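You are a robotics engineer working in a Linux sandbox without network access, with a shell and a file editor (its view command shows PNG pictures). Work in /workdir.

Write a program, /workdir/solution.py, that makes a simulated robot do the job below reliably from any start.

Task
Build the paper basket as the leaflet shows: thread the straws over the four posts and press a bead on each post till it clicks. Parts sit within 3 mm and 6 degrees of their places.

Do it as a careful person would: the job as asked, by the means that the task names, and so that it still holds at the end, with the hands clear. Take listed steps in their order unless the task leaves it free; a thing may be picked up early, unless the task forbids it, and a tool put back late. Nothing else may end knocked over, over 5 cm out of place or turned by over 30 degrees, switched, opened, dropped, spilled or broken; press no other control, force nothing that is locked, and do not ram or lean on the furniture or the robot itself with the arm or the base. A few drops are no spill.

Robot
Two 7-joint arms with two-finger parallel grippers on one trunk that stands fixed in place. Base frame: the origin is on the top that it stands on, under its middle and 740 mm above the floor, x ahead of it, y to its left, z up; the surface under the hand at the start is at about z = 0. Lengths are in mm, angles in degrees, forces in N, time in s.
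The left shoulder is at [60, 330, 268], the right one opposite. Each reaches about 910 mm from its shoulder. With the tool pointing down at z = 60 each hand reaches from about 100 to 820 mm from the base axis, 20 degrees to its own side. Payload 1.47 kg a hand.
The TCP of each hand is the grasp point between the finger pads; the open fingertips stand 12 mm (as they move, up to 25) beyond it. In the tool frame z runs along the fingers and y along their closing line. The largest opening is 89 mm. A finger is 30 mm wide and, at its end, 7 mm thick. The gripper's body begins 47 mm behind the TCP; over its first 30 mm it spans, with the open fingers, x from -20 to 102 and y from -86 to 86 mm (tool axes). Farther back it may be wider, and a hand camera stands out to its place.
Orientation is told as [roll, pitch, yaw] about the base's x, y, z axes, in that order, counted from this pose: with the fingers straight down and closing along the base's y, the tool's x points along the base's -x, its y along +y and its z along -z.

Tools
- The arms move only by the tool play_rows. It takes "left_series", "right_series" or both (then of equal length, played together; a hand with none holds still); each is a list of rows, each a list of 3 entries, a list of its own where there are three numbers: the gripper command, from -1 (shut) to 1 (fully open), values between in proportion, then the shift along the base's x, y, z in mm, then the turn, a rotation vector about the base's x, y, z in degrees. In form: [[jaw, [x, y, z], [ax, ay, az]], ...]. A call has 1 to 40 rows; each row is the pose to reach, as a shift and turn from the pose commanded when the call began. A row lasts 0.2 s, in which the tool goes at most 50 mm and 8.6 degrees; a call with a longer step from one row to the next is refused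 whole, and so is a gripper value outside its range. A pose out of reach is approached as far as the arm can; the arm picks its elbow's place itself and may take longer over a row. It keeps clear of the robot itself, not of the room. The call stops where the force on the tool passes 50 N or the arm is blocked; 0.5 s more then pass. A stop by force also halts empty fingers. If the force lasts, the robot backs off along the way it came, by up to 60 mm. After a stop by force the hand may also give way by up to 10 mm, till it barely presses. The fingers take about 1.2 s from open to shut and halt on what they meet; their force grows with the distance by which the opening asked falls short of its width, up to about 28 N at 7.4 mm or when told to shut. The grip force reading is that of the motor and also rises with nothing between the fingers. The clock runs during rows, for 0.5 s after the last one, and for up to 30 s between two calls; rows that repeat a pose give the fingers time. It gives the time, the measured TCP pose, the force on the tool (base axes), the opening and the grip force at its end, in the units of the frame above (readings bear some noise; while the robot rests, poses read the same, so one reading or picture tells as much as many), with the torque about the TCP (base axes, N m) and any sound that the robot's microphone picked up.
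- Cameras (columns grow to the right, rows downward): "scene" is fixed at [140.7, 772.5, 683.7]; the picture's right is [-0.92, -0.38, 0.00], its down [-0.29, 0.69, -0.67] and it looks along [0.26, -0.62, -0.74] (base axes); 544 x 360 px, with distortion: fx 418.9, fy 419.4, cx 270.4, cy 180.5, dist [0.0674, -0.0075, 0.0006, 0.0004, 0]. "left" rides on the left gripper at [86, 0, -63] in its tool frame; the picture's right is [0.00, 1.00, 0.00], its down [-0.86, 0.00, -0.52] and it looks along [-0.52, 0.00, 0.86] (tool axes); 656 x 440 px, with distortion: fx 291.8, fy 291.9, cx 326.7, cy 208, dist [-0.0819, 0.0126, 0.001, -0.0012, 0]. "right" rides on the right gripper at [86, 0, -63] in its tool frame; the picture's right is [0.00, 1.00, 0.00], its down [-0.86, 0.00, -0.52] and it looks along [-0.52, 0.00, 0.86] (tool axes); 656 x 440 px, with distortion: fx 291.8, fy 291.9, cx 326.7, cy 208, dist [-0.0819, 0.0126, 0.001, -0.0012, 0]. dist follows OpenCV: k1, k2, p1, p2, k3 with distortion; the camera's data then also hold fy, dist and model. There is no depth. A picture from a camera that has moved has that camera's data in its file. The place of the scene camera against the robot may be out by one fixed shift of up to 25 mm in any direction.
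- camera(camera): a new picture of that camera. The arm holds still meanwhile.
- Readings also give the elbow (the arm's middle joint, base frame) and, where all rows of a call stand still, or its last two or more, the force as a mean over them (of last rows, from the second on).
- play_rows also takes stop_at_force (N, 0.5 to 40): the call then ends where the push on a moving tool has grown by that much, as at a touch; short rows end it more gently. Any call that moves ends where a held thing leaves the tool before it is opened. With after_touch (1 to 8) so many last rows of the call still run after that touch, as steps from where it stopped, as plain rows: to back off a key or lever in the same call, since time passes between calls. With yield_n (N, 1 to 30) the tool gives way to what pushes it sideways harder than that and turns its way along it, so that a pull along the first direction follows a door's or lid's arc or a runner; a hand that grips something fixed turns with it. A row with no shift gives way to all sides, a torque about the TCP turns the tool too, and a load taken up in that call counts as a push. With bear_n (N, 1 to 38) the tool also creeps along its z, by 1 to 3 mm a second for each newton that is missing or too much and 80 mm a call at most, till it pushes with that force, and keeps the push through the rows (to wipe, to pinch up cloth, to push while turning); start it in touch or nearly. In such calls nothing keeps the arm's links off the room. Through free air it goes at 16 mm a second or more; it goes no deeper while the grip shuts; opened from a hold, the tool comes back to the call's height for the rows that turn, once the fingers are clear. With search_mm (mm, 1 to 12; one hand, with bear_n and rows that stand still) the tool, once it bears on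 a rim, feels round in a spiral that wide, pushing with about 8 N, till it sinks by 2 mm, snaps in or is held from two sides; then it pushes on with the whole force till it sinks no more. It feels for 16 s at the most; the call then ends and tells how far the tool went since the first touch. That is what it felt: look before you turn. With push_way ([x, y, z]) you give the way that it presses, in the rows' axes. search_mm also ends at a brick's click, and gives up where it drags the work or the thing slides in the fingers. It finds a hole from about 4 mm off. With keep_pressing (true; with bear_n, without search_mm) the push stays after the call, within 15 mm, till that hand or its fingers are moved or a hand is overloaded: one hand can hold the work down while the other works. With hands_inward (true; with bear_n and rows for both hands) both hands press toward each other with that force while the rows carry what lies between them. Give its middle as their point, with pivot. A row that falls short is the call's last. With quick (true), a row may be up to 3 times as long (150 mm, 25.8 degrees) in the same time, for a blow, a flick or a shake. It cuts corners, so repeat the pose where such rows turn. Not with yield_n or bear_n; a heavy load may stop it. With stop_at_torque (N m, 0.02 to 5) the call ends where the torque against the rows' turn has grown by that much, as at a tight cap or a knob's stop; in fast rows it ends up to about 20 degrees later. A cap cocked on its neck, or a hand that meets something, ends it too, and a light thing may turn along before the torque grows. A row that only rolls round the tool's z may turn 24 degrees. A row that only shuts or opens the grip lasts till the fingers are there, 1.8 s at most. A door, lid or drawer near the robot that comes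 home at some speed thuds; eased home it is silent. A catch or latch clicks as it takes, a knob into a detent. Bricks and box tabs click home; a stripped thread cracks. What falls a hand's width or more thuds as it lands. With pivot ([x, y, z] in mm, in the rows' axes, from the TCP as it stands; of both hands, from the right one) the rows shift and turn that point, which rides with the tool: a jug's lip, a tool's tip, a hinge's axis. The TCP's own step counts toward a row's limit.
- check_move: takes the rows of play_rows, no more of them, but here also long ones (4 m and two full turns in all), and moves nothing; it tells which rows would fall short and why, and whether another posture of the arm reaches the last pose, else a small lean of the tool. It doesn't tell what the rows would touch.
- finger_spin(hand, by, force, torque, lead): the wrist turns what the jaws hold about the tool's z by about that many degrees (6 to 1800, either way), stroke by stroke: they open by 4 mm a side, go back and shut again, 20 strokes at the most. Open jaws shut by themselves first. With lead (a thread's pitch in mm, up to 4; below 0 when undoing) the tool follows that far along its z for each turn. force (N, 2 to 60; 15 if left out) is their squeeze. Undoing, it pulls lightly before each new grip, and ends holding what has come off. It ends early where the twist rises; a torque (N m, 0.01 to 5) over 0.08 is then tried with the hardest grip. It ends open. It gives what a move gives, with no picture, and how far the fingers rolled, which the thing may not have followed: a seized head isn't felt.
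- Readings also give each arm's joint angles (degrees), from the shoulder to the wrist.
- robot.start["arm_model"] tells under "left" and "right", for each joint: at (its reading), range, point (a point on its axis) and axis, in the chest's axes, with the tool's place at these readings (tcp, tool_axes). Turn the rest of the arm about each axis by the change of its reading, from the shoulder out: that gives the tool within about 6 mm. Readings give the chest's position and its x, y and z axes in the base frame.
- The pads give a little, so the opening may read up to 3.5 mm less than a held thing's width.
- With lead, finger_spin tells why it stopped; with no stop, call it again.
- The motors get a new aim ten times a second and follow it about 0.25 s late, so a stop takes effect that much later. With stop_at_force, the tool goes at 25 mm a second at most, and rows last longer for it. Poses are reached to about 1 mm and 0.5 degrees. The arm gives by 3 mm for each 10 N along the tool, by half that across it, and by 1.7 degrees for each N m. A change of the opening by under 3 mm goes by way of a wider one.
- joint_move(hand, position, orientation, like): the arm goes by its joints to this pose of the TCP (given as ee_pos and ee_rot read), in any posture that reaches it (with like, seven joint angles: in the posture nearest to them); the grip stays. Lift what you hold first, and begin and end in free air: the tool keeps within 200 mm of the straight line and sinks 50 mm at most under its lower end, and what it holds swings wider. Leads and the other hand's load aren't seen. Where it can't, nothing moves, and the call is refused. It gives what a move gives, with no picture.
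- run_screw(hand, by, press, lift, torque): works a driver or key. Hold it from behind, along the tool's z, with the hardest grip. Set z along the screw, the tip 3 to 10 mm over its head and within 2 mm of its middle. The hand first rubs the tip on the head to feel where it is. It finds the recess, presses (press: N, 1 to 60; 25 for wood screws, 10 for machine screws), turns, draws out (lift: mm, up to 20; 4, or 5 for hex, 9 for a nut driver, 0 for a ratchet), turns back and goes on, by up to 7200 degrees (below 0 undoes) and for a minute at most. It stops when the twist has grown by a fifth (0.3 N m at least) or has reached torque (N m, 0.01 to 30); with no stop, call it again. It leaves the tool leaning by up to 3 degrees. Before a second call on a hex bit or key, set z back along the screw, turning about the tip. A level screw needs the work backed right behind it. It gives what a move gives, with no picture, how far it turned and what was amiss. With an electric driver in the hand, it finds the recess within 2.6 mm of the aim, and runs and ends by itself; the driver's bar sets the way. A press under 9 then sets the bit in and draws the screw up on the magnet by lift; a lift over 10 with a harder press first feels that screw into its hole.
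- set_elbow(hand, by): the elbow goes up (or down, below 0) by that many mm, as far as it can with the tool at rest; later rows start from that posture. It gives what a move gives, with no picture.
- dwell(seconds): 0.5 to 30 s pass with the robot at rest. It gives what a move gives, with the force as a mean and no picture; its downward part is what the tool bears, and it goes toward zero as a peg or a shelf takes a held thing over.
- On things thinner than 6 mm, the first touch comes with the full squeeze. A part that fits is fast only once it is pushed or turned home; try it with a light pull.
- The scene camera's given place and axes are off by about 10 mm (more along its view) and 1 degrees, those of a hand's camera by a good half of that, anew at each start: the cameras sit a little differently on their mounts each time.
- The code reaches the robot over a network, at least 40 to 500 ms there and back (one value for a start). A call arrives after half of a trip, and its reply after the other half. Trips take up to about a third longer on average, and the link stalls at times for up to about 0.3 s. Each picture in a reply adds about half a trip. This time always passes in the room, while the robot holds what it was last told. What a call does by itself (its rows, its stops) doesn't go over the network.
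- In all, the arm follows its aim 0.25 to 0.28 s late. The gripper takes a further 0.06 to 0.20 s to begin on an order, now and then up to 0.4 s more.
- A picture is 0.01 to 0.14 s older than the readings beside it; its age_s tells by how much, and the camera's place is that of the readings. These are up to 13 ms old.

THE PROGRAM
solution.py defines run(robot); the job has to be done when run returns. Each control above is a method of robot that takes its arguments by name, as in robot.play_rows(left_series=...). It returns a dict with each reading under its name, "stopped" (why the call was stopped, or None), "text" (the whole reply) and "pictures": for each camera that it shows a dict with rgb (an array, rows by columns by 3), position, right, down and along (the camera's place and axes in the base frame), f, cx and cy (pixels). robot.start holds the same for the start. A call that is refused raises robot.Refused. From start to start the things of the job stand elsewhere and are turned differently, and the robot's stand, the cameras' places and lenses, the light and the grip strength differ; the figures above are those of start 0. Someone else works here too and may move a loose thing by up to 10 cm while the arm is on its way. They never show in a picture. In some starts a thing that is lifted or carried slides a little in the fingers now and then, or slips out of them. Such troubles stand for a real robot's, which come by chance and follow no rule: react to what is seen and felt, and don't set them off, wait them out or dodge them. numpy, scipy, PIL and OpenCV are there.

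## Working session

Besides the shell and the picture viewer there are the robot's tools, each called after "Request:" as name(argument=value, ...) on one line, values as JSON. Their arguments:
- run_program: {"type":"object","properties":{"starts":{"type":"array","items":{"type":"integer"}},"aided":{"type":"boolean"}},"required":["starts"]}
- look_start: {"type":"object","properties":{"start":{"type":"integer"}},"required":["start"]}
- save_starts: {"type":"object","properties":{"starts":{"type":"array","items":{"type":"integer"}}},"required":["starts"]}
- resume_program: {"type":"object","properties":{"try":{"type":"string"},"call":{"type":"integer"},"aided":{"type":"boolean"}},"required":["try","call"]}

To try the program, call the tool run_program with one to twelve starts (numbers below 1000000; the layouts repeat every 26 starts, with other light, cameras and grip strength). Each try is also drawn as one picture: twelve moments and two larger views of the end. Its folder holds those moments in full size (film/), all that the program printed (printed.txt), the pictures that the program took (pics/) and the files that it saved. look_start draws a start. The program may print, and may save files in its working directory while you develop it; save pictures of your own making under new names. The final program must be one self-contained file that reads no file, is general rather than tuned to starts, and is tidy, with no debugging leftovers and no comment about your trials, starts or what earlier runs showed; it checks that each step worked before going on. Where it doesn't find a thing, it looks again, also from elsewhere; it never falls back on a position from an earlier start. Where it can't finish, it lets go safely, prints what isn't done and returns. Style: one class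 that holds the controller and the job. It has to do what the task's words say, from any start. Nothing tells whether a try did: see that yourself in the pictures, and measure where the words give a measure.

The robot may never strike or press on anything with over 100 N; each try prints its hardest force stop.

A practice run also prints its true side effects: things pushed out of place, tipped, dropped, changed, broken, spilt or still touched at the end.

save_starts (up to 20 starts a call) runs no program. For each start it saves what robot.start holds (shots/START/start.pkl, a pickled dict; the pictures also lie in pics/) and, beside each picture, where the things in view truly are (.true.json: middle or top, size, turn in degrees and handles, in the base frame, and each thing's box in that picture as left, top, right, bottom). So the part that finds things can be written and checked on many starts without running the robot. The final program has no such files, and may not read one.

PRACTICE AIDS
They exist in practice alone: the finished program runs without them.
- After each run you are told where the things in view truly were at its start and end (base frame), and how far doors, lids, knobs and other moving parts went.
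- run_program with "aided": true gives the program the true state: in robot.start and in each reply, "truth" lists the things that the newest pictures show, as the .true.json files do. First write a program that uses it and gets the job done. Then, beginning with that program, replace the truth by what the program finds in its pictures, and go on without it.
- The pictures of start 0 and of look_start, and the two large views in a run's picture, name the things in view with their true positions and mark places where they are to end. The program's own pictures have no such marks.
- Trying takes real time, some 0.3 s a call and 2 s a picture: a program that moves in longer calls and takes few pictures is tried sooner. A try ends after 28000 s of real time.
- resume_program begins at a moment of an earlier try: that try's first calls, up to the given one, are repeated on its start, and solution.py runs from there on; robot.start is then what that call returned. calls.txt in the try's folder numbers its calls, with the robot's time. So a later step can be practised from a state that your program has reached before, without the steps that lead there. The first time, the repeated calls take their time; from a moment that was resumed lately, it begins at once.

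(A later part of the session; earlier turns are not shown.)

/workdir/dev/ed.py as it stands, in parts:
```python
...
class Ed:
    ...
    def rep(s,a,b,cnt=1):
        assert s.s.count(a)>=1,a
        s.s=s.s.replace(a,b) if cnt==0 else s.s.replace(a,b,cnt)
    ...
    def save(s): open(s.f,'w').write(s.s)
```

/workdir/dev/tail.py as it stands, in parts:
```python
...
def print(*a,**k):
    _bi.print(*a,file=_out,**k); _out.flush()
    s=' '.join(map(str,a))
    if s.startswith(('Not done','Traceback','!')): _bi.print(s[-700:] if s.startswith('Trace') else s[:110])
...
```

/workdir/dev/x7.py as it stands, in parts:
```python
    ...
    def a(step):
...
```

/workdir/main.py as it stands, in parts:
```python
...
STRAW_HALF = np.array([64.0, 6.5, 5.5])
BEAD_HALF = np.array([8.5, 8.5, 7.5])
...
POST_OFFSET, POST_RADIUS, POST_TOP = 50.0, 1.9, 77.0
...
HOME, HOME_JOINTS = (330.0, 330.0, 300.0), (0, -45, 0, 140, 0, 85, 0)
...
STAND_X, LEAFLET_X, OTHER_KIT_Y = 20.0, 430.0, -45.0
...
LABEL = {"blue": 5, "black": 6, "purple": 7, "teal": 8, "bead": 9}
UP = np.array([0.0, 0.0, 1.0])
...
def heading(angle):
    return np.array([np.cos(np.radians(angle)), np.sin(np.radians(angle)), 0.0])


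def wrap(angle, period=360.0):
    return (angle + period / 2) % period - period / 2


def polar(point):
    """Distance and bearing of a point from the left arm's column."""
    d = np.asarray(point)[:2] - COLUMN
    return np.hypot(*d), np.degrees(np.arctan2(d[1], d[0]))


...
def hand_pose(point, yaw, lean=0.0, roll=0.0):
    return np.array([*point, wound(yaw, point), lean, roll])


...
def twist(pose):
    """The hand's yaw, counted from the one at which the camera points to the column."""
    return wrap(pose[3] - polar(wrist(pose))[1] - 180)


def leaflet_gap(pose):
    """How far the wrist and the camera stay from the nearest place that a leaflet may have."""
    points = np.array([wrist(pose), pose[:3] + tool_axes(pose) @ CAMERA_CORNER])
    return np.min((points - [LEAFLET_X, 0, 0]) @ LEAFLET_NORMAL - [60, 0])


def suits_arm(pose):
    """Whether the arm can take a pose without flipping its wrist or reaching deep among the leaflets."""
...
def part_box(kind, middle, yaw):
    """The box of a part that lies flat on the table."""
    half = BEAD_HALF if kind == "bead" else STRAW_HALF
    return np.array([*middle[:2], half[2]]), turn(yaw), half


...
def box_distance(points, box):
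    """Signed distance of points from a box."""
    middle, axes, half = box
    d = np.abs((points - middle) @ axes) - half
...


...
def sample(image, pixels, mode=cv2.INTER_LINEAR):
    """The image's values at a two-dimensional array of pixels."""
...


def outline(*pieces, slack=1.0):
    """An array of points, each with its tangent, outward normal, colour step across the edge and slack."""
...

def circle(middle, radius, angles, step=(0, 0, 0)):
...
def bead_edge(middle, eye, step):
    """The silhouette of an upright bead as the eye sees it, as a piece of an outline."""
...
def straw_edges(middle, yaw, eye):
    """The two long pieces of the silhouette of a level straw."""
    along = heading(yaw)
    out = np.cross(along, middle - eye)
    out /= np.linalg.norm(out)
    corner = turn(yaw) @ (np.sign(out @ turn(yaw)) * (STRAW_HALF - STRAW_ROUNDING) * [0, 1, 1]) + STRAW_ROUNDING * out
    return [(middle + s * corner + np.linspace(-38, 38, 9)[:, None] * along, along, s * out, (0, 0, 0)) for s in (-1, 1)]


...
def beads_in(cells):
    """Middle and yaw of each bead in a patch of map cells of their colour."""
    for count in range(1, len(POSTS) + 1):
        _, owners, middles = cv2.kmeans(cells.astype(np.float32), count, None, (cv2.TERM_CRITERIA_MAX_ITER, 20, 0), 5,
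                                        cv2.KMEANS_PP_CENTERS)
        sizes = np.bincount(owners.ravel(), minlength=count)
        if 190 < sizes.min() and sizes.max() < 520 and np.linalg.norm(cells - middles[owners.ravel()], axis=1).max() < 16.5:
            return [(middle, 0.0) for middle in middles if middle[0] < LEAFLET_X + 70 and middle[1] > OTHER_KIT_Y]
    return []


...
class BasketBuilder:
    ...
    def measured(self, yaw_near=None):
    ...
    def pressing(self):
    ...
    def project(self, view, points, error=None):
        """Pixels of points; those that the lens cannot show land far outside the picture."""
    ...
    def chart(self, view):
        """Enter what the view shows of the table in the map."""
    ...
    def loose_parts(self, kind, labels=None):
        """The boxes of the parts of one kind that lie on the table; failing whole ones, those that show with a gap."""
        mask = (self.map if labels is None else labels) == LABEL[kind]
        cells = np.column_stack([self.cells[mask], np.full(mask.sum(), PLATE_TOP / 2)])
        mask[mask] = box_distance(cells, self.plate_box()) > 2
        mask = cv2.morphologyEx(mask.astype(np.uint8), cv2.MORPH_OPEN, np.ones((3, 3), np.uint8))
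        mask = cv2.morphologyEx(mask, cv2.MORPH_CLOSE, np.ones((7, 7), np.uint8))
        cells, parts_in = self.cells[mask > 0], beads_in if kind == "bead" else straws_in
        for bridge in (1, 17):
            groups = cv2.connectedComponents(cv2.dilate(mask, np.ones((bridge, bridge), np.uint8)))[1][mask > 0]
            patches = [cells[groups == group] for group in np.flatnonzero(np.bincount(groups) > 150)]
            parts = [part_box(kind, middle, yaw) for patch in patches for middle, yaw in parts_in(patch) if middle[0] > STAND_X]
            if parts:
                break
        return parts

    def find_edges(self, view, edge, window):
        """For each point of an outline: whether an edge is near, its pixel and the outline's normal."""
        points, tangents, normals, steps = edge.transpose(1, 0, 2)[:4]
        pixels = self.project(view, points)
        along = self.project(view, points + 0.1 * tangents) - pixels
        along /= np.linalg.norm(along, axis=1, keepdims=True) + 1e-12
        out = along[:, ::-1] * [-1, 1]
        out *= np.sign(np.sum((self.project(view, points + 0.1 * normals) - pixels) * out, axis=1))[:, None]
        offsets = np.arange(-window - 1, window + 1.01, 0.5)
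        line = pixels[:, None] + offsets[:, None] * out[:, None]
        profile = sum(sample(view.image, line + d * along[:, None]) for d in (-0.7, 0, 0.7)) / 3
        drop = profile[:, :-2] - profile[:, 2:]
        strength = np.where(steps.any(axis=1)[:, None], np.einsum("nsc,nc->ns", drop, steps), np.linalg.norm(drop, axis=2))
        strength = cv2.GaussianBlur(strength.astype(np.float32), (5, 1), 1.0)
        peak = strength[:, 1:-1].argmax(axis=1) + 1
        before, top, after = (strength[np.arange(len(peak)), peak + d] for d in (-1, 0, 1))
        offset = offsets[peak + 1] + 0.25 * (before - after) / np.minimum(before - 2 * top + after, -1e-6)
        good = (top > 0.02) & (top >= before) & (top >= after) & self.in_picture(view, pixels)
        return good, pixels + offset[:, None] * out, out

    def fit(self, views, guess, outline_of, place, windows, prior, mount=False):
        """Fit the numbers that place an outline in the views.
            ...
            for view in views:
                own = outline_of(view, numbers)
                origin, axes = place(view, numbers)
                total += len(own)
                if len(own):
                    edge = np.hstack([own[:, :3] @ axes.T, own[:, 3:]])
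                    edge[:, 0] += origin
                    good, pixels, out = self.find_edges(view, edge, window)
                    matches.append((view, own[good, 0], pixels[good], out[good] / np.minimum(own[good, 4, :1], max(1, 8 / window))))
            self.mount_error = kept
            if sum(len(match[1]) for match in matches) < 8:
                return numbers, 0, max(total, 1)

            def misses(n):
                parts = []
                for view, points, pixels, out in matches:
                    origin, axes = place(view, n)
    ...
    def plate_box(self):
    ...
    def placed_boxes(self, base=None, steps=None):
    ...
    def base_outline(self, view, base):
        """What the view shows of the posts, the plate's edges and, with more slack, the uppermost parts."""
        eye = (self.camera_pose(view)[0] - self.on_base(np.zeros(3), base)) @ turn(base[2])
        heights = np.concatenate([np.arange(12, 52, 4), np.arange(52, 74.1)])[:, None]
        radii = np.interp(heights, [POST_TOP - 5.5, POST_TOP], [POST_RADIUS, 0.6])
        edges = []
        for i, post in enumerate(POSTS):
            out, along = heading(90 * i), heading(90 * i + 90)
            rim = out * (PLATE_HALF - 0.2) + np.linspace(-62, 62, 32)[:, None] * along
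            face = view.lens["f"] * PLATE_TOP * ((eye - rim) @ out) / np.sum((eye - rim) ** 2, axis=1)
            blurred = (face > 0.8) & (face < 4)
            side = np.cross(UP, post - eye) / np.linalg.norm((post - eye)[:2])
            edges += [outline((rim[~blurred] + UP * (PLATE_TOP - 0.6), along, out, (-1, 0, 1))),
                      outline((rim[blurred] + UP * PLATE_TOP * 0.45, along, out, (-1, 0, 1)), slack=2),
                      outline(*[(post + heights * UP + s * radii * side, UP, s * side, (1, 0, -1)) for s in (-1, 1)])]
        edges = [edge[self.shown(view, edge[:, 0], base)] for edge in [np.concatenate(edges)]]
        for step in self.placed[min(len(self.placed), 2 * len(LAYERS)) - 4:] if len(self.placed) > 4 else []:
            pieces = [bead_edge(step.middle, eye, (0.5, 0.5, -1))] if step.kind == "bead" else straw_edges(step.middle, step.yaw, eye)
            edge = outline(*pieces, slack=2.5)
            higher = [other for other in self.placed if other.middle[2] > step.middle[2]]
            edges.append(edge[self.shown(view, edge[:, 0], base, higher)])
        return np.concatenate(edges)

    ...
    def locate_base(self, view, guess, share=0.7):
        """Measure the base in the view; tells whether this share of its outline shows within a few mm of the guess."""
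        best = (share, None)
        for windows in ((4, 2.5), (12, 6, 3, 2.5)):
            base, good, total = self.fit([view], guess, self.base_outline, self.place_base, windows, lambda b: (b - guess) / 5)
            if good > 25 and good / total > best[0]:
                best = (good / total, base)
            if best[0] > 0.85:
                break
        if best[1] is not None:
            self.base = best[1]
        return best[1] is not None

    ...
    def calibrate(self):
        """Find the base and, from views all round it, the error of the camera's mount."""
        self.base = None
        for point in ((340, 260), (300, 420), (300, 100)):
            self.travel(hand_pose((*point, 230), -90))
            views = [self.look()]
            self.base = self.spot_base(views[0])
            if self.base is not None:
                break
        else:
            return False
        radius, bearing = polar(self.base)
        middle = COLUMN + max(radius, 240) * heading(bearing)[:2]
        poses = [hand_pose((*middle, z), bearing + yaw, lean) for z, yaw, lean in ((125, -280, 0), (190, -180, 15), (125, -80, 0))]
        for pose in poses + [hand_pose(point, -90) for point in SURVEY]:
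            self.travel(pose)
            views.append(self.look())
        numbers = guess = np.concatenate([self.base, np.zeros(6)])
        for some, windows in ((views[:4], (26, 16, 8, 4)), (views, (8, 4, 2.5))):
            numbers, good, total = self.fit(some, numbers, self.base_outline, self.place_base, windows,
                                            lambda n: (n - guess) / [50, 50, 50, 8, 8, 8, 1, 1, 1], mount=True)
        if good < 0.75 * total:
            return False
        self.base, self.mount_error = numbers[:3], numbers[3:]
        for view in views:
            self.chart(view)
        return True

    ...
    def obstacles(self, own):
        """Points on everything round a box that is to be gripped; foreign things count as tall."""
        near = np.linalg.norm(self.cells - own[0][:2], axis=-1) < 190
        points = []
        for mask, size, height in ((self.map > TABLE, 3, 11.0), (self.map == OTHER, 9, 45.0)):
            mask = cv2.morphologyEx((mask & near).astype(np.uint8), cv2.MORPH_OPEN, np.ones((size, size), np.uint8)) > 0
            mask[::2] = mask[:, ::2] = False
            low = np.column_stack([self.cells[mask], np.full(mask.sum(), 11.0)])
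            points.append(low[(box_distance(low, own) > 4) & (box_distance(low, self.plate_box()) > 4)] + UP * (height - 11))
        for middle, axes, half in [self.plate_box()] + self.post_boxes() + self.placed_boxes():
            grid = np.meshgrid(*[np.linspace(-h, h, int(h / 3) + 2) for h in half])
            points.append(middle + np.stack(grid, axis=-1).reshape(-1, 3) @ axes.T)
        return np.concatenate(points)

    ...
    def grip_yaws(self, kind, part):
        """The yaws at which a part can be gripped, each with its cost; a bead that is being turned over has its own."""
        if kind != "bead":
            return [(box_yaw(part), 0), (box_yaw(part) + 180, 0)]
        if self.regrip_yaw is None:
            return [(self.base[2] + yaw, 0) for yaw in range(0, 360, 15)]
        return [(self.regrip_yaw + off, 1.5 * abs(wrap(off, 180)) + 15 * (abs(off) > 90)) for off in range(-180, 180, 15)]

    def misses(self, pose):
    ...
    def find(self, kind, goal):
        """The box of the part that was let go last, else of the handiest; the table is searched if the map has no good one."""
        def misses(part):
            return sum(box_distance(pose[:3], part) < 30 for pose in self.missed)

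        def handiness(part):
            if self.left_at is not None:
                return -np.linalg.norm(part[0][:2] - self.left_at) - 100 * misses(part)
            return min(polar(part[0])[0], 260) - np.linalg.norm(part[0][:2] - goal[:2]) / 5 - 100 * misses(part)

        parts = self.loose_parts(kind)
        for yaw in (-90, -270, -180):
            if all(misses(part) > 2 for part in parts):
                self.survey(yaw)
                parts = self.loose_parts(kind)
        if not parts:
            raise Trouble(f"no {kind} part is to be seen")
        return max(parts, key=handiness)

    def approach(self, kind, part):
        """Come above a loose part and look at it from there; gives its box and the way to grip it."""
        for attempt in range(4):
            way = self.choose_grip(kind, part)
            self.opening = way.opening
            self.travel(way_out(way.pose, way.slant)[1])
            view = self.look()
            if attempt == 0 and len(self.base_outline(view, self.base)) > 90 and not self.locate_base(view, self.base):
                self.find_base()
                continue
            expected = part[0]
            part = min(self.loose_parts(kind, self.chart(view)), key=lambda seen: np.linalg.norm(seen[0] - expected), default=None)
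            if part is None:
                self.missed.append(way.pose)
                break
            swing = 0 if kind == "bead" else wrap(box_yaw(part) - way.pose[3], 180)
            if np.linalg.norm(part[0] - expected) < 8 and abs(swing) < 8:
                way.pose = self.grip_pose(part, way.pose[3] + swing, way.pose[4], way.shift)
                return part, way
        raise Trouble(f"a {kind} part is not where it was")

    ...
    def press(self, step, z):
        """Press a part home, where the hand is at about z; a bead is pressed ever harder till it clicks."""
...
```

```bash
cd /workdir; sed -n 850,1270p main.py
```

```text
        lean = np.clip(wrap(-self.held.place[3] - 25, 180) + 25, -20, 65)
        pose = hand_pose((*point, 0), yaw, lean, roll)
        part = self.held_box(pose)
        drop = min(lowest(part), *[lowest(box) - 1.5 for box in hand_boxes(pose, self.way.opening)])
        pose[:3] += [*(point - part[0][:2]), -drop]
        return pose

    def free_spots(self):
        """Ways to lay the held part down so that it can be gripped upright, the nearest first."""
        bead, start = self.held.kind == "bead", self.aim
        room = cv2.distanceTransform((cv2.medianBlur(self.map, 5) == TABLE).astype(np.uint8), cv2.DIST_L2, 3)
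        room[(self.cells[..., 0] > LEAFLET_X - 15) | (self.cells[..., 1] < OTHER_KIT_Y + 15)] = 0
        along = np.linspace(-2, 2, 17)[:, None] * (0 if bead else 62)
        rolls = (40, -40) if not bead and self.gripped_sideways() and abs(self.held.place[3]) < 20 else (0,)
        spots = []
        for radius, bearing in product(UPRIGHT_RADIUS + np.arange(25, 140, 15), range(-80, 65, 5)):
            point = COLUMN + radius * heading(bearing)[:2]
            for yaw in start[3] + np.arange(-160, 181, 20):
                cells = np.clip(point + along * heading(yaw)[:2] - MAP_ORIGIN, 0, np.subtract(MAP_SIZE, 1)).astype(int)
                gaps = room[tuple(cells.T)]
                if gaps[4:-4].min() > 16:
                    gap = gaps.min() if self.held.unsure else gaps[4:-4].min()
                    cost = np.linalg.norm(point - start[:2]) + abs(wound(yaw, point) - start[3]) + 10 * max(0, 34 - gap)
                    spots.append((cost, point, yaw))
        for (_, point, yaw), roll in product(sorted(spots, key=lambda spot: spot[0])[:1500], rolls):
            way = SimpleNamespace(pose=self.resting_pose(point, yaw, roll), opening=self.way.opening, slant=0)
            if suits_arm(way.pose) and leaflet_gap(way.pose) > 0 and (twist(start) * twist(way.pose) > 0 or start[4] < 16):
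                part = part_box(self.held.kind, point, yaw)
                again = SimpleNamespace(pose=self.grip_pose(part, yaw, 0, 0), opening=way.opening + 12, slant=0)
                obstacles = self.obstacles(part)
                if suits_arm(again.pose) and min(self.room_for(hand, part, obstacles) for hand in (way, again)) > 5:
                    yield way

    def lay_down(self):
        """Put the held part on a free spot of the table; one that has tipped over is set right on the way."""
        way = next(filter(self.in_reach, islice(self.free_spots(), 40)), None)
        if way is None:
            raise Trouble("there is no free spot on the table")
        level = max(SAFE_Z, self.aim[2], self.aim[2] + POST_TOP + 12 - lowest(self.held_box(self.aim)))
        if level > self.aim[2] + 5:
            self.move(at_height(self.aim, level))
        self.travel(at_height(way.pose, level))
        self.way, self.left_at = way, self.held_box(way.pose)[0][:2]
        self.feel_down(way.pose[2] + 7, 3, 8.0)
        self.feel_down(way.pose[2] - 3, 3, 1.5)
        self.regrip_yaw = way.pose[3] + (90 if self.gripped_sideways() else 45 * self.held.unsure)
        self.let_go()
        self.chart(self.look())

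    # ------------------------------------------------------------------ measuring in the fingers

    @staticmethod
    def place_in_hand(view, numbers):
        """Origin and axes of a part that has this place in the hand."""
        return view.pose[:3] + view.axes @ numbers[:3], view.axes @ turn(numbers[4], numbers[3]) @ TOOL_DOWN

    @staticmethod
    def straw_outline(view, numbers):
        """The rims of the holes (without the arc through which the near one shows the ground), and the sides."""
        top, dark = UP * (STRAW_HALF[2] - 0.1), (-0.8, -0.8, -0.8)
        ahead, aside = heading(0), heading(90)
        pieces = [circle(top + POST_OFFSET * ahead, HOLE_RADIUS, np.arange(0, 360, 20), dark),
                  circle(top - POST_OFFSET * ahead, HOLE_RADIUS, np.arange(-120, 121, 10), dark)]
        pieces += [(np.linspace(-61, -24, 10)[:, None] * ahead + s * STRAW_HALF[1] * aside + 1.5 * UP, ahead, s * aside, (0, 0, 0))
                   for s in (-1, 1)]
        return outline(*pieces)

    def spot_holes(self, view):
        """Pixels of the held straw's far and near hole: the darkest round spots along its top."""
        along = np.arange(-105.0, 85.0, 0.5)
        line = UP * (self.held.place[2] - STRAW_HALF[2]) + along[:, None] * heading(0)
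        spots = np.concatenate([circle(0, radius, np.arange(0, 360, 30))[0] for radius in (1.5, 3.9)])
        pixels = self.project(view, view.pose[:3] + (line[:, None] + spots) @ view.axes.T)
        shade = sample(view.image.sum(axis=2), pixels) + 0.03
        score = np.log(np.percentile(shade[:, 12:], 15, axis=1) / np.percentile(shade[:, :12], 70, axis=1))
        score *= (sample(view.labels, pixels[:, 12:], cv2.INTER_NEAREST) == LABEL[self.held.kind]).mean(axis=1)
        score = np.convolve(score, np.ones(3) / 3, "same")
        return [pixels[np.where(side, score, -9).argmax()].mean(axis=0) for side in (along < -18, along > 18)]

    def measure_straw(self, view):
        """The held straw's place in the hand, or None; its depth is taken as gripped unless it shows to have slid."""
        guess = self.held.place
        spotted = self.spot_holes(view)
        holes = UP * STRAW_HALF[2] + np.outer([POST_OFFSET, -POST_OFFSET], heading(0))

        def misses(n):
            origin, axes = self.place_in_hand(view, n)
            return [*(self.project(view, origin + holes @ axes.T) - spotted).ravel(), *(n - guess) / [50, 0.2, 0.2, 20, 0.2]]

        numbers = least_squares(misses, guess).x
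        for slide in (0.02, 0.5):
            numbers, good, total = self.fit([view], numbers, self.straw_outline, self.place_in_hand, (4, 2.5, 2),
                                            lambda n: (n - guess) / [20, 1, slide, 10, 1])
            if abs(numbers[3]) < 1 or self.held.felt:
                break
        return numbers if good > 0.55 * total else None

    def bead_outline(self, view, numbers):
        """The two arcs of a held bead's silhouette that stand against the table, which is much the bluer."""
        origin, axes = self.place_in_hand(view, numbers)
        edge = outline(bead_edge(np.zeros(3), (self.camera_pose(view)[0] - origin) @ axes, (0, 0, -1)), slack=2.5)
        return edge[np.abs(edge[:, 0, 1]) < 6]

    def hole_contrast(self, view, numbers):
        """How much darker than its surround the place of the held bead's upper hole shows."""
        origin, axes = self.place_in_hand(view, numbers)
        spots = np.array([circle(UP * z, radius, np.arange(0, 360, 20))[0] for radius, z in ((1.0, 6.6), (5.3, BEAD_HALF[2]))])
        hole, ring = sample(view.image.sum(axis=2), self.project(view, origin + spots @ axes.T)) + 0.03
        return np.log(np.percentile(ring, 20) / np.median(hole))

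    def measure_bead(self, view):
        """The held bead's place in the hand, or None; its depth is taken as gripped or felt."""
        guess = self.held.place
        numbers, good, total = self.fit([view], guess, self.bead_outline, self.place_in_hand, (24, 12, 5, 3),
                                        lambda n: (n - guess) / [20, 2, 0.01, 0.01, 0.01])
        tilted = [numbers + [0, 0, 0, pitch, 0] for pitch in (0, -45, -90)]
        contrasts = [self.hole_contrast(view, place) for place in tilted]
        return tilted[np.argmax(contrasts)] if good > 0.6 * total and max(contrasts) > -0.2 else None

    # ------------------------------------------------------------------ mounting

    @staticmethod
    def hand_for(place, yaw, numbers):
        """The hand's pose that brings the held part, level, to a place."""
        pose = hand_pose(place, yaw + numbers[4], -numbers[3])
        pose[:3] -= tool_axes(pose) @ numbers[:3]
        return pose

    def hover(self, step):
        """The hand's pose for measuring a part together with its posts, and its yaw against the base.

        A bead is held just outside the basket, where the camera sees it against the bare table.
        """
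        if step.kind == "bead":
            own_yaw = 180.0 * (step.middle[0] < 0)
            point = self.on_base(step.middle * [1.6, 0.4, 0])
        else:
            point = self.on_base(step.middle * 0.74)
            own_yaw = min(step.yaw, step.yaw + 180, key=lambda own: self.strain(point, self.base[2] + own))
        return hand_pose((*point[:2], SAFE_Z), self.base[2] + own_yaw), own_yaw

    def strain(self, point, yaw):
        yaw = wound(yaw, point)
        return max(abs(yaw - polar(point)[1] + 180), 115) + abs(yaw - self.aim[3]) / 20

    def press(self, step, z):
        """Press a part home, where the hand is at about z; a bead is pressed ever harder till it clicks."""
        if step.kind != "bead":
            return not self.feel_down(z - 4, 5) and abs(self.measured()[2] - z) < 3.5
        for force in (3, 6, 10, 14):
            self.feel_down(z - 2.5 - 0.3 * force, force, 1.5)
            if self.clicked or not -5 < self.measured()[2] - z < 4:
                break
        return self.clicked

    def mount(self, step):
        """Bring the held part down over its posts; tells whether it came to its place."""
        share = 0.7
        for nudge in (0, 0, 1.3, -1.3):
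            pose, own_yaw = self.hover(step)
            self.travel(pose)
            view = self.look()
            if not self.locate_base(view, self.base, share):
                self.find_base()
                share = 0.5
                if polar(self.base)[0] < UPRIGHT_RADIUS + POST_OFFSET:
                    raise Trouble("the base stands too near the arm")
                continue
            numbers = self.measure_bead(view) if step.kind == "bead" else self.measure_straw(view)
            if numbers is None:
                self.held.unsure = True
                break
            if abs(numbers[3]) > 12 or abs(numbers[0]) > 22:
                self.held.place = numbers
                break
            seat = self.hand_for(self.on_base(step.middle), self.base[2] + own_yaw, numbers + [nudge, 0, 0, 0, 0])
            tips = seat[2] + POST_TOP - step.middle[2] + step.half[2]
            self.move(at_height(seat, max(SAFE_Z, tips + 10)), 20.0)
            if step.kind == "bead":
                if self.press(step, seat[2]) or ((self.reading["stopped"] or self.pressing()) and self.measured()[2] < tips - 9):
                    return True
            elif self.feel_down(tips - 14, 3, 2.0) and self.press(step, seat[2]):
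                return True
            lower = self.measured()[2] - tips + 0.5
            if abs(lower) < 9:
                self.held.place[:3] = numbers[:3] + UP * lower * (abs(lower) > 1.2)
                self.held.felt = True
        self.move(at_height(self.aim, HIGH_Z))
        return False

    def colour_share(self, view, step):
        """How much of the top of a part's place shows the part's colour; of a straw, the worse half counts."""
        if step.kind == "bead":
            patches = [circle(0, 5.0, np.arange(0, 360, 20))[0]]
        else:
            patches = [np.array([(end * along, across, 0) for along in range(12, 45, 4) for across in (-2.5, 2.5)]) for end in (-1, 1)]
        shares = []
        for patch in patches:
            points = step.middle + UP * step.half[2] + patch @ turn(step.yaw).T
            points = points[self.shown(view, points, self.base, [])]
            pixels = self.project(view, self.on_base(np.zeros(3)) + points @ turn(self.base[2]).T)
            if len(points) > 5:
                shares.append(np.mean(sample(view.labels, pixels[None], cv2.INTER_NEAREST) == LABEL[step.kind]))
        return min(shares, default=0.0)

    def confirm(self, step):
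        """Whether a part that was just let go shows in its place, and a bead has clicked."""
        view = self.look()
        self.placed.append(step)
        located = self.locate_base(view, self.base)
        self.placed.pop()
        return located and self.colour_share(view, step) > 0.4 and (step.kind != "bead" or self.clicked)

    # ------------------------------------------------------------------ putting things right

    def draw_base_out(self):
        """If the base stands too near the arm's column, draw it outward by its farthest post."""
        radius, bearing = polar(self.base)
        lack = UPRIGHT_RADIUS + POST_OFFSET - radius
        if lack <= 0:
            return
        post = max((self.on_base(post) for post in POSTS), key=lambda place: polar(place)[0])
        self.way = SimpleNamespace(opening=32.0, slant=0)
        self.opening = self.way.opening
        self.travel(hand_pose((*post[:2], SAFE_Z), bearing - 180))
        if self.feel_down(POST_TOP - 11 + FINGER_REACH, 4):
            self.grip(0.0)
            self.move(self.aim + [*(lack + 15) * heading(bearing), 0, 0, 0], 5.0, stop_at_force=10)
        self.let_go()
        self.find_base()

    def look_round(self):
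        radius, bearing = polar(self.base)
        views = []
        for yaw in bearing - np.arange(40, 321, 70):
            self.travel(hand_pose((*(self.base[:2] - 15 * heading(yaw)[:2]), HIGH_Z), yaw))
            views.append(self.look())
            self.chart(views[-1])
        return views

    def spot_stray(self, kind, views):
        """The box of a part that lies on or against the basket, or None: the space that all views show in its colour."""
        grid = np.moveaxis(np.mgrid[-150:151:3, -150:151:3, -15:136:3], 0, -1) + self.on_base(np.zeros(3))
        pixels = [self.project(view, grid.reshape(len(grid), -1, 3)) for view in views]
        inside = [self.in_picture(view, at).reshape(grid.shape[:3]) for view, at in zip(views, pixels)]
        coloured = [(sample(view.labels, at, cv2.INTER_NEAREST) == LABEL[kind]).reshape(grid.shape[:3]) for view, at in zip(views, pixels)]
        solid = np.sum(coloured, axis=0) >= 2
        points, score = grid[solid], 0
        alike = self.placed_boxes(steps=[step for step in self.placed if step.kind == kind])
        for view, in_view, shows in zip(views, inside, coloured):
            eye = self.camera_pose(view)[0]
            plain = in_view[solid] & ~hidden(points, eye, view.hand + self.placed_boxes() + self.post_boxes())
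            telling = ~hidden(2 * points - eye, eye, alike, 2.5)
            score = score + plain * np.where(shows[solid], telling, -2)
        solid[solid] = score >= 2
        groups, count = ndimage.label(ndimage.binary_dilation(solid, iterations=2))
        half = BEAD_HALF if kind == "bead" else STRAW_HALF
        plate = self.plate_box()
        for points in sorted((grid[solid & (groups == group + 1)] for group in range(count)), key=len, reverse=True):
            if 27 * len(points) < 2 * half.prod() or box_distance(points * [1, 1, 0], plate).min() > 3:
                continue
            middle = points.mean(axis=0)
            rest = half[2] + PLATE_TOP * (box_distance(middle * [1, 1, 0], plate) <= 0)
            if middle[2] < rest:
                points = points[np.argsort(np.abs(points[:, 2] - rest))[:len(points) // 3]]
                middle = np.array([*points.mean(axis=0)[:2], rest])
            if kind == "bead":
                return middle, np.eye(3), half
            axis = np.linalg.eigh(np.cov(points.T))[1][:, 2]
            middle += axis * np.mean(np.percentile((points - middle) @ axis, [1, 99]))
            return middle, turn(np.degrees(np.arctan2(axis[1], axis[0])), -np.degrees(np.arcsin(axis[2]))), half
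        return None

    def on_posts(self, part, step):
        """Whether a part hangs on the posts of a step."""
        middle, axes, half = self.placed_boxes(steps=[step])[0]
        offset = np.abs((part[0] - middle) @ axes)
        if step.kind == "bead":
            return np.hypot(*offset[:2]) < 7 and offset[2] < 20
        return offset[0] < 12 and offset[1] + POST_OFFSET * abs(part[1][:, 0] @ axes[:, 1]) < 5 and abs(part[1][2, 0]) < 0.2

    def tamp(self, step):
        """Press a part that hangs on its posts home with the shut fingers; tells whether it is home."""
        top = self.on_base(step.middle + UP * (step.half[2] + FINGER_REACH))
        self.opening = 0.0
        self.travel(hand_pose((*top[:2], HIGH_Z), self.hover(step)[0][3]))
        self.move(at_height(self.aim, SAFE_Z))
        home = self.press(step, top[2])
        self.withdraw()
        self.opening = self.way.opening
        return home

    def pushes(self, kind, part):
        """Ways to push a part with the shut fingers: the hand's first pose, its shift and a cost.

        A straw is pushed lengthwise, so that one end comes free; a bead in a corner is drawn along under the tips.
        """
        middle, _, half = part
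        if kind == "bead":
            for yaw, lag, aside, flip in product(self.base[2] + np.arange(0, 360, 45), (28, 0, -8), (0, -8, 8), (0, 180)):
                start = middle + turn(yaw) @ [-lag, aside, FINGER_REACH]
                yield hand_pose(start, yaw + flip), 25 * heading(yaw), (abs(aside) - lag) / 4
        else:
            for yaw, side, quarter in product(box_yaw(part) + np.array([0, 180]), (-1, 1), range(0, 360, 90)):
                lag, aside = (12, 13) if quarter % 180 else (20, 6)
                start = middle + turn(yaw) @ [-half[0] - lag, side * aside, FINGER_REACH]
                yield hand_pose(start, yaw + quarter), 65 * heading(yaw), np.linalg.norm(middle + 65 * heading(yaw) - HOME) / 5

    def shove(self, kind, part):
        """Push a part that the fingers cannot get round into the open."""
        middle, _, half = part
        obstacles = self.obstacles(part)
        obstacles = obstacles[obstacles[:, 2] > middle[2]]

        def room(boxes, shift):
            return min(box_distance(obstacles - shift, box).min() for box in boxes)

        choices = []
        for pose, shift, cost in self.pushes(kind, part):
            for_hand = min(room(hand_boxes(pose, 0), share * shift) for share in (0, 0.3, 0.6, 1))
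            for_part = min(20, room([part], shift)) + min(0, room([part], shift / 3))
            if suits_arm(pose):
                cost += 25 * self.misses(pose) - 10 * min(2, for_hand) - for_part - 2 * min(0, leaflet_gap(pose))
                choices.append((cost, pose, shift))
        if not choices:
            return
        _, pose, shift = min(choices, key=lambda choice: choice[0])
        self.missed.append(pose)
        self.opening = 0.0
        self.travel(at_height(pose, SAFE_Z))
        if self.feel_down(pose[2] + 2 * half[2], 3, 8.0) and not self.feel_down(pose[2], 2, 1.5):
            self.move(at_height(self.aim, self.aim[2] - 1))
        if self.aim[2] < pose[2] + 2 * half[2]:
            self.move(self.aim + [*shift, 0, 0, 0], 3.0, stop_at_force=8)
        self.withdraw()
        self.opening = self.way.opening

    def put_right(self, step):
        """Look the basket and the table over and clear a stray part away; tells whether the step's part is in its place.

        A bead that does not click is upside down; it is taken off and laid down twice with a leaning hand.
        """
        self.move(at_height(self.aim, max(self.aim[2], HIGH_Z)))
        self.find_base()
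        self.draw_base_out()
        part = self.spot_stray(step.kind, self.look_round())
        if part is not None:
            hangs = self.on_posts(part, step)
            if hangs and self.tamp(step):
                return True
            upside_down = hangs and step.kind == "bead"
            if upside_down:
                part = self.placed_boxes(steps=[step])[0]
            way = self.choose_grip(step.kind, part)
            self.opening = way.opening
            self.travel(at_height(way_out(way.pose, way.slant)[1], HIGH_Z))
            self.take(step.kind, part, way)
            if upside_down:
                self.held.place[3] = -90
            self.lay_down()
        self.survey(-90)
        return False

    # ------------------------------------------------------------------ the job

    def add(self, step):
        """Put one part in its place, trying anew after every mishap."""
        self.clicked, self.left_at, self.regrip_yaw, self.missed = False, None, None, []
        mishap = None
        for _ in range(25):
            try:
                if self.held:
                    self.lay_down()
                if mishap and self.put_right(step):
                    return
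                mishap = None
                self.fetch(step.kind, self.hover(step)[0])
                if self.mount(step):
                    self.let_go()
                    if self.confirm(step):
                        return
                    raise Trouble(f"a {step.kind} part does not show in its place")
            except (Trouble, self.robot.Refused) as trouble:
                mishap = trouble
        raise Trouble(mishap or f"a {step.kind} part does not go over its posts")

    def clear_away(self):
        """End with the hand empty and away from the basket."""
        for _ in range(2):
            try:
                if self.held:
                    self.lay_down()
                self.travel(hand_pose(HOME, -90))
                return
            except (Trouble, self.robot.Refused):
                if self.held:
                    self.held = None
                    self.feel_down(FINGER_REACH + TIP_GAP, 3)
                    self.let_go()

    def build(self):
        steps = leaflet_steps()
        try:
            self.park_right_arm()
            self.opening = self.way.opening
            if not any(self.calibrate() for _ in range(3)):
                raise Trouble("the base was not found")
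            self.draw_base_out()
            for step in steps:
                self.add(step)
                self.placed.append(step)
        except (Trouble, self.robot.Refused) as trouble:
            print(f"Not done: {trouble}. Still to be mounted: {', '.join(step.kind for step in steps[len(self.placed):])}.")
        self.clear_away()


def run(robot):
    BasketBuilder(robot).build()
```

```bash
cd /workdir; awk 'length>120{print FILENAME":"FNR": "length}' main.py; python3 -m pyflakes main.py 2>&1 | head; cat dev/off.py; ls runs/028_start52 | head -20; cat dev/ed.py
```

```text
main.py:216: 121
main.py:236: 124
main.py:490: 128
main.py:507: 123
main.py:535: 132
main.py:598: 134
main.py:632: 127
main.py:666: 131
main.py:696: 125
main.py:728: 122
main.py:774: 127
main.py:803: 131
main.py:876: 123
main.py:913: 131
main.py:937: 125
main.py:956: 127
main.py:1029: 129
main.py:1045: 135
main.py:1091: 121
main.py:1095: 139
main.py:1129: 124
main.py:1149: 122
main.py:1156: 127
main.py:1188: 121
main.py:1262: 124
python3.13: No module named pyflakes
"""offline replay helpers"""
import pickle,glob,sys,importlib,cv2,numpy as np
sys.path.insert(0,'/workdir')
import main as M
np.set_printoptions(suppress=True,linewidth=200,precision=2)
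class Fake:
    def __init__(s,run):
        s.log=pickle.load(open(run+'/log.pkl','rb')); s.files=sorted(glob.glob(run+'/pics/*_left.png'),key=lambda f:int(f.split('/')[-1].split('_')[0]))
        s.cams=[i for i,e in enumerate(s.log) if e[0]=='camera' and e[1].get('camera')=='left']
        s.start=s.log[0][2]; s.Refused=Exception
    def file(s,k): return s.files[k]
    def camera(s,camera):
        rep=dict(s.log[s.cams[s.k-1]][2]); p=dict(rep['pictures']['left']); p['rgb']=cv2.imread(s.file(s.k))[...,::-1].copy()
        return {'pictures':{'left':p}}
def load(run):
    f=Fake(run); b=M.BasketBuilder(f); return f,b
def view(b,k):
    f=b.robot; f.k=k; i=f.cams[k-1]
    while 'left_ee_pos' not in f.log[i][2]: i-=1
    b.reading=f.log[i][2]
    return b.look()
def draw(b,v,pts,box=None,sc=5,extra=None,gamma=0.7):
    im=(np.clip(v.image*0.6,0,1)**gamma*255).astype(np.uint8)[...,::-1]
    px=b.project(v,pts)
    if box is None:
        c=px.mean(0).astype(int); box=(c[0]-45,c[1]-45,c[0]+45,c[1]+45)
    x0,y0,x1,y1=box
    im=cv2.copyMakeBorder(im,100,100,100,100,0)
    c=cv2.resize(im[y0+100:y1+100,x0+100:x1+100],None,fx=sc,fy=sc,interpolation=cv2.INTER_CUBIC)
    for P,col in ((px,(0,0,255)),(extra,(0,255,0))):
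        if P is None: continue
        for p in P: cv2.circle(c,tuple(((p-[x0,y0]+0.5)*sc-0.5).round().astype(int).tolist()),1,col,-1)
    return c[::-1,::-1].copy()
import re
from types import SimpleNamespace
def nums(s): return np.array([float(x) for x in re.findall(r'-?\d+\.?\d*(?:e-?\d+)?',s)])
def hovers(run,parts=range(14)):
    """yield builder, view, record for each in-hand picture of an aided run"""
    f,b=load(run); part=0; k=None; recs=[]
    for l in open(logfile(run)):
        if l.startswith('calibration'): cal=nums(l.split(']')[0])
        elif l.startswith('part '): part=int(l.split()[1])
        elif re.match(r'\s+\.\d+ pic',l): k=int(l.split()[2])
        elif l.startswith('  in hand'): recs.append((part,k,nums(l.split(']')[0])))
    b.mount_error=cal[3:]
    for part,k,guess in recs:
        if part not in parts: continue
        b.held=None; v=view(b,k); T=f.log[f.cams[k-1]][2]['truth']
        tb=[t for t in T if t['name']=='basket base']
        if not tb: continue
        base=np.array([*tb[0]['centre'][:2],tb[0]['yaw']],float)
        H=[((np.array(t['centre'])-v.pose[:3])@v.axes,t) for t in T]
        h,t=min(H,key=lambda a:np.linalg.norm(a[0]-[0,0,20]))
        kind='bead' if part>=10 else M.LAYERS[part//2]
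        b.base=base; b.placed=[placed(b,i) for i in range(part)]
        b.held=SimpleNamespace(kind=kind,place=np.r_[guess[:3],0,0],half=M.BEAD_HALF if part>=10 else M.STRAW_HALF,width=13,felt=False)
        v.hand.append(b.held_box(v.pose,1.0))
        yield b,v,SimpleNamespace(run=run[-10:],part=part,k=k,kind=kind,guess=guess,true=h,base=base,thing=t)
def placed(b,i): return M.leaflet_steps()[i]
def show(b,v,sc=2,gamma=0.7,box=None):
    m,res=b.last_fit; _,pts,px,out=m[0]
    im=(np.clip(v.image*0.6,0,1)**gamma*255).astype(np.uint8)[...,::-1]
    x0,y0,x1,y1=box or (0,0,656,440)
    c=cv2.resize(im[y0:y1,x0:x1],None,fx=sc,fy=sc,interpolation=cv2.INTER_CUBIC)
    for p,r in zip(px,res):
        cv2.circle(c,tuple(((p-[x0,y0]+0.5)*sc-0.5).round().astype(int).tolist()),1,(0,255,0) if abs(r)<0.8 else (0,0,255),-1)
    return c[::-1,::-1].copy()
PAL=np.array([[0,0,0],[170,170,170],[230,170,90],[90,140,190],[255,0,255],[255,60,0],[50,50,50],[200,60,120],[180,180,0],[0,220,240]],np.uint8)
def lab(l): return PAL[l]
def mapimg(m): return PAL[m][::-1,::-1].copy()
import os
def logfile(run): return run+'/log.txt' if os.path.exists(run+'/log.txt') else run+'/printed.txt'
def calib(run): return [nums(l.split(']')[0]) for l in open(logfile(run)) if l.startswith('calibration')][-1]
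calls.txt
film
film.png
log.pkl
log.txt
map_128.png
map_231.png
map_286.png
map_341.png
map_87.png
pics
printed.txt
solution.py
import re
class Ed:
    def __init__(s,f='/workdir/main.py'): s.f=f; s.s=open(f).read()
    def rep(s,a,b,cnt=1):
        assert s.s.count(a)>=1,a
        s.s=s.s.replace(a,b) if cnt==0 else s.s.replace(a,b,cnt)
    def fn(s,name,new,indent='    '):
        m=re.search(r'(?ms)^(?:%s@staticmethod\n)?%sdef %s\(.*?(?=^\n%s(?:def |@|# --)|^\n\n\S|\Z)'%(indent,indent,name,indent),s.s)
        assert m,name
        s.s=s.s[:m.start()]+(new.strip('\n')+'\n' if new.strip() else '')+s.s[m.end()+(0 if new.strip() else 1):]
    def save(s): open(s.f,'w').write(s.s)
```

```bash
cd /workdir; cp main.py dev/main_v6.py; cat > dev/wrap.py <<'EOF'
from ed import Ed
e=Ed()
def w(a,b): e.rep(a,b)
w('''    return [(middle + s * corner + np.linspace(-38, 38, 9)[:, None] * along, along, s * out, (0, 0, 0)) for s in (-1, 1)]''',
'''    return [(middle + s * corner + np.linspace(-38, 38, 9)[:, None] * along, along, s * out, (0, 0, 0))
            for s in (-1, 1)]''')
w('''        if 190 < sizes.min() and sizes.max() < 520 and np.linalg.norm(cells - middles[owners.ravel()], axis=1).max() < 16.5:''',
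'''        spread = np.linalg.norm(cells - middles[owners.ravel()], axis=1).max()
        if 190 < sizes.min() and sizes.max() < 520 and spread < 16.5:''')
w('''            parts = [part_box(kind, middle, yaw) for patch in patches for middle, yaw in parts_in(patch) if middle[0] > STAND_X]''',
'''            parts = [part_box(kind, middle, yaw) for patch in patches for middle, yaw in parts_in(patch)
                     if middle[0] > STAND_X]''')
w('''        strength = np.where(steps.any(axis=1)[:, None], np.einsum("nsc,nc->ns", drop, steps), np.linalg.norm(drop, axis=2))''',
'''        strength = np.where(steps.any(axis=1)[:, None], np.einsum("nsc,nc->ns", drop, steps),
                            np.linalg.norm(drop, axis=2))''')
w('''                    matches.append((view, own[good, 0], pixels[good], out[good] / np.minimum(own[good, 4, :1], max(1, 8 / window))))''',
'''                    slack = np.minimum(own[good, 4, :1], max(1, 8 / window))
                    matches.append((view, own[good, 0], pixels[good], out[good] / slack))''')
w('''            pieces = [bead_edge(step.middle, eye, (0.5, 0.5, -1))] if step.kind == "bead" else straw_edges(step.middle, step.yaw, eye)
            edge = outline(*pieces, slack=2.5)''',
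'''            if step.kind == "bead":
                edge = outline(bead_edge(step.middle, eye, (0.5, 0.5, -1)), slack=2.5)
            else:
                edge = outline(*straw_edges(step.middle, step.yaw, eye), slack=2.5)''')
w('''            base, good, total = self.fit([view], guess, self.base_outline, self.place_base, windows, lambda b: (b - guess) / 5)''',
'''            base, good, total = self.fit([view], guess, self.base_outline, self.place_base, windows,
                                         lambda b: (b - guess) / 5)''')
w('''        poses = [hand_pose((*middle, z), bearing + yaw, lean) for z, yaw, lean in ((125, -280, 0), (190, -180, 15), (125, -80, 0))]''',
'''        poses = [hand_pose((*middle, z), bearing + yaw, lean)
                 for z, yaw, lean in ((125, -280, 0), (190, -180, 15), (125, -80, 0))]''')
w('''            points.append(low[(box_distance(low, own) > 4) & (box_distance(low, self.plate_box()) > 4)] + UP * (height - 11))''',
'''            apart = (box_distance(low, own) > 4) & (box_distance(low, self.plate_box()) > 4)
            points.append(low[apart] + UP * (height - 11))''')
w('''        return [(self.regrip_yaw + off, 1.5 * abs(wrap(off, 180)) + 15 * (abs(off) > 90)) for off in range(-180, 180, 15)]''',
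'''        return [(self.regrip_yaw + off, 1.5 * abs(wrap(off, 180)) + 15 * (abs(off) > 90))
                for off in range(-180, 180, 15)]''')
w('''        """The box of the part that was let go last, else of the handiest; the table is searched if the map has no good one."""''',
'''        """The box of the part let go last, else of the handiest; the table is searched if the map has no good one."""''')
w('''            part = min(self.loose_parts(kind, self.chart(view)), key=lambda seen: np.linalg.norm(seen[0] - expected), default=None)''',
'''            part = min(self.loose_parts(kind, self.chart(view)), default=None,
                       key=lambda seen: np.linalg.norm(seen[0] - expected))''')
w('''            if suits_arm(way.pose) and leaflet_gap(way.pose) > 0 and (twist(start) * twist(way.pose) > 0 or start[4] < 16):''',
'''            no_flip = twist(start) * twist(way.pose) > 0 or start[4] < 16
            if no_flip and suits_arm(way.pose) and leaflet_gap(way.pose) > 0:''')
w('''        pieces += [(np.linspace(-61, -24, 10)[:, None] * ahead + s * STRAW_HALF[1] * aside + 1.5 * UP, ahead, s * aside, (0, 0, 0))
                   for s in (-1, 1)]''',
'''        line = np.linspace(-61, -24, 10)[:, None] * ahead + 1.5 * UP
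        pieces += [(line + s * STRAW_HALF[1] * aside, ahead, s * aside, (0, 0, 0)) for s in (-1, 1)]''')
w('''            return [*(self.project(view, origin + holes @ axes.T) - spotted).ravel(), *(n - guess) / [50, 0.2, 0.2, 20, 0.2]]''',
'''            off = self.project(view, origin + holes @ axes.T) - spotted
            return [*off.ravel(), *(n - guess) / [50, 0.2, 0.2, 20, 0.2]]''')
w('''        spots = np.array([circle(UP * z, radius, np.arange(0, 360, 20))[0] for radius, z in ((1.0, 6.6), (5.3, BEAD_HALF[2]))])''',
'''        spots = np.array([circle(UP * z, radius, np.arange(0, 360, 20))[0]
                          for radius, z in ((1.0, 6.6), (5.3, BEAD_HALF[2]))])''')
w('''                if self.press(step, seat[2]) or ((self.reading["stopped"] or self.pressing()) and self.measured()[2] < tips - 9):
                    return True''',
'''                clicked = self.press(step, seat[2])
                if clicked or ((self.reading["stopped"] or self.pressing()) and self.measured()[2] < tips - 9):
                    return True''')
w('''            patches = [np.array([(end * along, across, 0) for along in range(12, 45, 4) for across in (-2.5, 2.5)]) for end in (-1, 1)]''',
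'''            patches = [np.array([(end * along, across, 0) for along in range(12, 45, 4) for across in (-2.5, 2.5)])
                       for end in (-1, 1)]''')
w('''        """The box of a part that lies on or against the basket, or None: the space that all views show in its colour."""''',
'''        """The box of a part on or against the basket, or None: the space that all views show in its colour."""''')
w('''        coloured = [(sample(view.labels, at, cv2.INTER_NEAREST) == LABEL[kind]).reshape(grid.shape[:3]) for view, at in zip(views, pixels)]''',
'''        coloured = [(sample(view.labels, at, cv2.INTER_NEAREST) == LABEL[kind]).reshape(grid.shape[:3])
                    for view, at in zip(views, pixels)]''')
w('''        return offset[0] < 12 and offset[1] + POST_OFFSET * abs(part[1][:, 0] @ axes[:, 1]) < 5 and abs(part[1][2, 0]) < 0.2''',
'''        along = part[1][:, 0]
        return offset[0] < 12 and offset[1] + POST_OFFSET * abs(along @ axes[:, 1]) < 5 and abs(along[2]) < 0.2''')
w('''            for yaw, lag, aside, flip in product(self.base[2] + np.arange(0, 360, 45), (28, 0, -8), (0, -8, 8), (0, 180)):''',
'''            yaws = self.base[2] + np.arange(0, 360, 45)
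            for yaw, lag, aside, flip in product(yaws, (28, 0, -8), (0, -8, 8), (0, 180)):''')
w('''                yield hand_pose(start, yaw + quarter), 65 * heading(yaw), np.linalg.norm(middle + 65 * heading(yaw) - HOME) / 5''',
'''                shift = 65 * heading(yaw)
                yield hand_pose(start, yaw + quarter), shift, np.linalg.norm(middle + shift - HOME) / 5''')
w('''        """Look the basket and the table over and clear a stray part away; tells whether the step's part is in its place.''',
'''        """Look the basket and the table over and clear a stray part away; tells whether the step's part is home.''')
w('''            print(f"Not done: {trouble}. Still to be mounted: {', '.join(step.kind for step in steps[len(self.placed):])}.")''',
'''            missing = ", ".join(step.kind for step in steps[len(self.placed):])
            print(f"Not done: {trouble}. Still to be mounted: {missing}.")''')
e.save()
EOF
cd dev; python3 wrap.py; cd ..; awk 'length>120{print FILENAME":"FNR": "length}' main.py; python3 - <<'EOF'
import ast,re
src=open('/workdir/main.py').read(); t=ast.parse(src)
names=[n.name for n in ast.walk(t) if isinstance(n,ast.FunctionDef)]
for n in set(names):
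    if len(re.findall(r'\b'+n+r'\b',src))<2: print('unused fn',n)
for n in t.body:
    if isinstance(n,ast.Assign):
        for x in ast.walk(n.targets[0]):
            if isinstance(x,ast.Name) and len(re.findall(r'\b'+x.id+r'\b',src))<2: print('unused const',x.id)
# unused locals
for f in ast.walk(t):
    if isinstance(f,ast.FunctionDef):
        st={x.id for x in ast.walk(f) if isinstance(x,ast.Name) and isinstance(x.ctx,ast.Store)}|{a.arg for a in f.args.args}
        ld={x.id for x in ast.walk(f) if isinstance(x,ast.Name) and isinstance(x.ctx,ast.Load)}
        u=st-ld-{'_','self'}
        if u: print(f.name,u)
EOF
diff <(python3 -c "import ast;print(ast.unparse(ast.parse(open('/workdir/dev/main_v6.py').read())))") <(python3 -c "import ast;print(ast.unparse(ast.parse(open('/workdir/main.py').read())))") | cut -c1-170
```

```text
unused fn run
unused fn __init__
place_base {'view'}
straw_outline {'numbers', 'view'}
look_round {'radius'}
on_posts {'half'}
196c196,197
<         if 190 < sizes.min() and sizes.max() < 520 and (np.linalg.norm(cells - middles[owners.ravel()], axis=1).max() < 16.5):
---
>         spread = np.linalg.norm(cells - middles[owners.ravel()], axis=1).max()
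>         if 190 < sizes.min() and sizes.max() < 520 and (spread < 16.5):
484c485,486
<                     matches.append((view, own[good, 0], pixels[good], out[good] / np.minimum(own[good, 4, :1], max(1, 8 / window))))
---
>                     slack = np.minimum(own[good, 4, :1], max(1, 8 / window))
>                     matches.append((view, own[good, 0], pixels[good], out[good] / slack))
540,541c542,545
<             pieces = [bead_edge(step.middle, eye, (0.5, 0.5, -1))] if step.kind == 'bead' else straw_edges(step.middle, step.yaw, eye)
<             edge = outline(*pieces, slack=2.5)
---
>             if step.kind == 'bead':
>                 edge = outline(bead_edge(step.middle, eye, (0.5, 0.5, -1)), slack=2.5)
>             else:
>                 edge = outline(*straw_edges(step.middle, step.yaw, eye), slack=2.5)
634c638,639
<             points.append(low[(box_distance(low, own) > 4) & (box_distance(low, self.plate_box()) > 4)] + UP * (height - 11))
---
>             apart = (box_distance(low, own) > 4) & (box_distance(low, self.plate_box()) > 4)
>             points.append(low[apart] + UP * (height - 11))
709c714
<         """The box of the part that was let go last, else of the handiest; the table is searched if the map has no good one."""
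---
>         """The box of the part let go last, else of the handiest; the table is searched if the map has no good one."""
738c743
<             part = min(self.loose_parts(kind, self.chart(view)), key=lambda seen: np.linalg.norm(seen[0] - expected), default=None)
---
>             part = min(self.loose_parts(kind, self.chart(view)), default=None, key=lambda seen: np.linalg.norm(seen[0] - expected))
811c816,817
<             if suits_arm(way.pose) and leaflet_gap(way.pose) > 0 and (twist(start) * twist(way.pose) > 0 or start[4] < 16):
---
>             no_flip = twist(start) * twist(way.pose) > 0 or start[4] < 16
>             if no_flip and suits_arm(way.pose) and (leaflet_gap(way.pose) > 0):
845c851,852
<         pieces += [(np.linspace(-61, -24, 10)[:, None] * ahead + s * STRAW_HALF[1] * aside + 1.5 * UP, ahead, s * aside, (0, 0, 0)) for s in (-1, 1)]
---
>         line = np.linspace(-61, -24, 10)[:, None] * ahead + 1.5 * UP
>         pieces += [(line + s * STRAW_HALF[1] * aside, ahead, s * aside, (0, 0, 0)) for s in (-1, 1)]
868c875,876
<             return [*(self.project(view, origin + holes @ axes.T) - spotted).ravel(), *(n - guess) / [50, 0.2, 0.2, 20, 0.2]]
---
>             off = self.project(view, origin + holes @ axes.T) - spotted
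>             return [*off.ravel(), *(n - guess) / [50, 0.2, 0.2, 20, 0.2]]
955c963,964
<                 if self.press(step, seat[2]) or ((self.reading['stopped'] or self.pressing()) and self.measured()[2] < tips - 9):
---
>                 clicked = self.press(step, seat[2])
>                 if clicked or ((self.reading['stopped'] or self.pressing()) and self.measured()[2] < tips - 9):
1015c1024
<         """The box of a part that lies on or against the basket, or None: the space that all views show in its colour."""
---
>         """The box of a part on or against the basket, or None: the space that all views show in its colour."""
1053c1062,1063
<         return offset[0] < 12 and offset[1] + POST_OFFSET * abs(part[1][:, 0] @ axes[:, 1]) < 5 and (abs(part[1][2, 0]) < 0.2)
---
>         along = part[1][:, 0]
>         return offset[0] < 12 and offset[1] + POST_OFFSET * abs(along @ axes[:, 1]) < 5 and (abs(along[2]) < 0.2)
1073c1083,1084
<             for yaw, lag, aside, flip in product(self.base[2] + np.arange(0, 360, 45), (28, 0, -8), (0, -8, 8), (0, 180)):
---
>             yaws = self.base[2] + np.arange(0, 360, 45)
>             for yaw, lag, aside, flip in product(yaws, (28, 0, -8), (0, -8, 8), (0, 180)):
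1080c1091,1092
<                 yield (hand_pose(start, yaw + quarter), 65 * heading(yaw), np.linalg.norm(middle + 65 * heading(yaw) - HOME) / 5)
---
>                 shift = 65 * heading(yaw)
>                 yield (hand_pose(start, yaw + quarter), shift, np.linalg.norm(middle + shift - HOME) / 5)
1111c1123
<         """Look the basket and the table over and clear a stray part away; tells whether the step's part is in its place.
---
>         """Look the basket and the table over and clear a stray part away; tells whether the step's part is home.
1183c1195,1196
<             print(f"Not done: {trouble}. Still to be mounted: {', '.join((step.kind for step in steps[len(self.placed):]))}.")
---
>             missing = ', '.join((step.kind for step in steps[len(self.placed):]))
>             print(f'Not done: {trouble}. Still to be mounted: {missing}.')
```

```bash
cd /workdir/dev; python3 - <<'EOF'
from ed import Ed
e=Ed()
e.rep('''        radius, bearing = polar(self.base)
        views = []
        for yaw in bearing - np.arange(40, 321, 70):''','''        views = []
        for yaw in polar(self.base)[1] - np.arange(40, 321, 70):''')
e.rep('''        middle, axes, half = self.placed_boxes(steps=[step])[0]
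        offset''','''        middle, axes, _ = self.placed_boxes(steps=[step])[0]
        offset''')
e.save()
EOF
cd ..; cp main.py solution.py; python3 -c "import solution"; grep -n "truth\|open(\|pickle" solution.py; md5sum solution.py
```

```text
5876897334768e621eb4484dd1da8f07  solution.py
```

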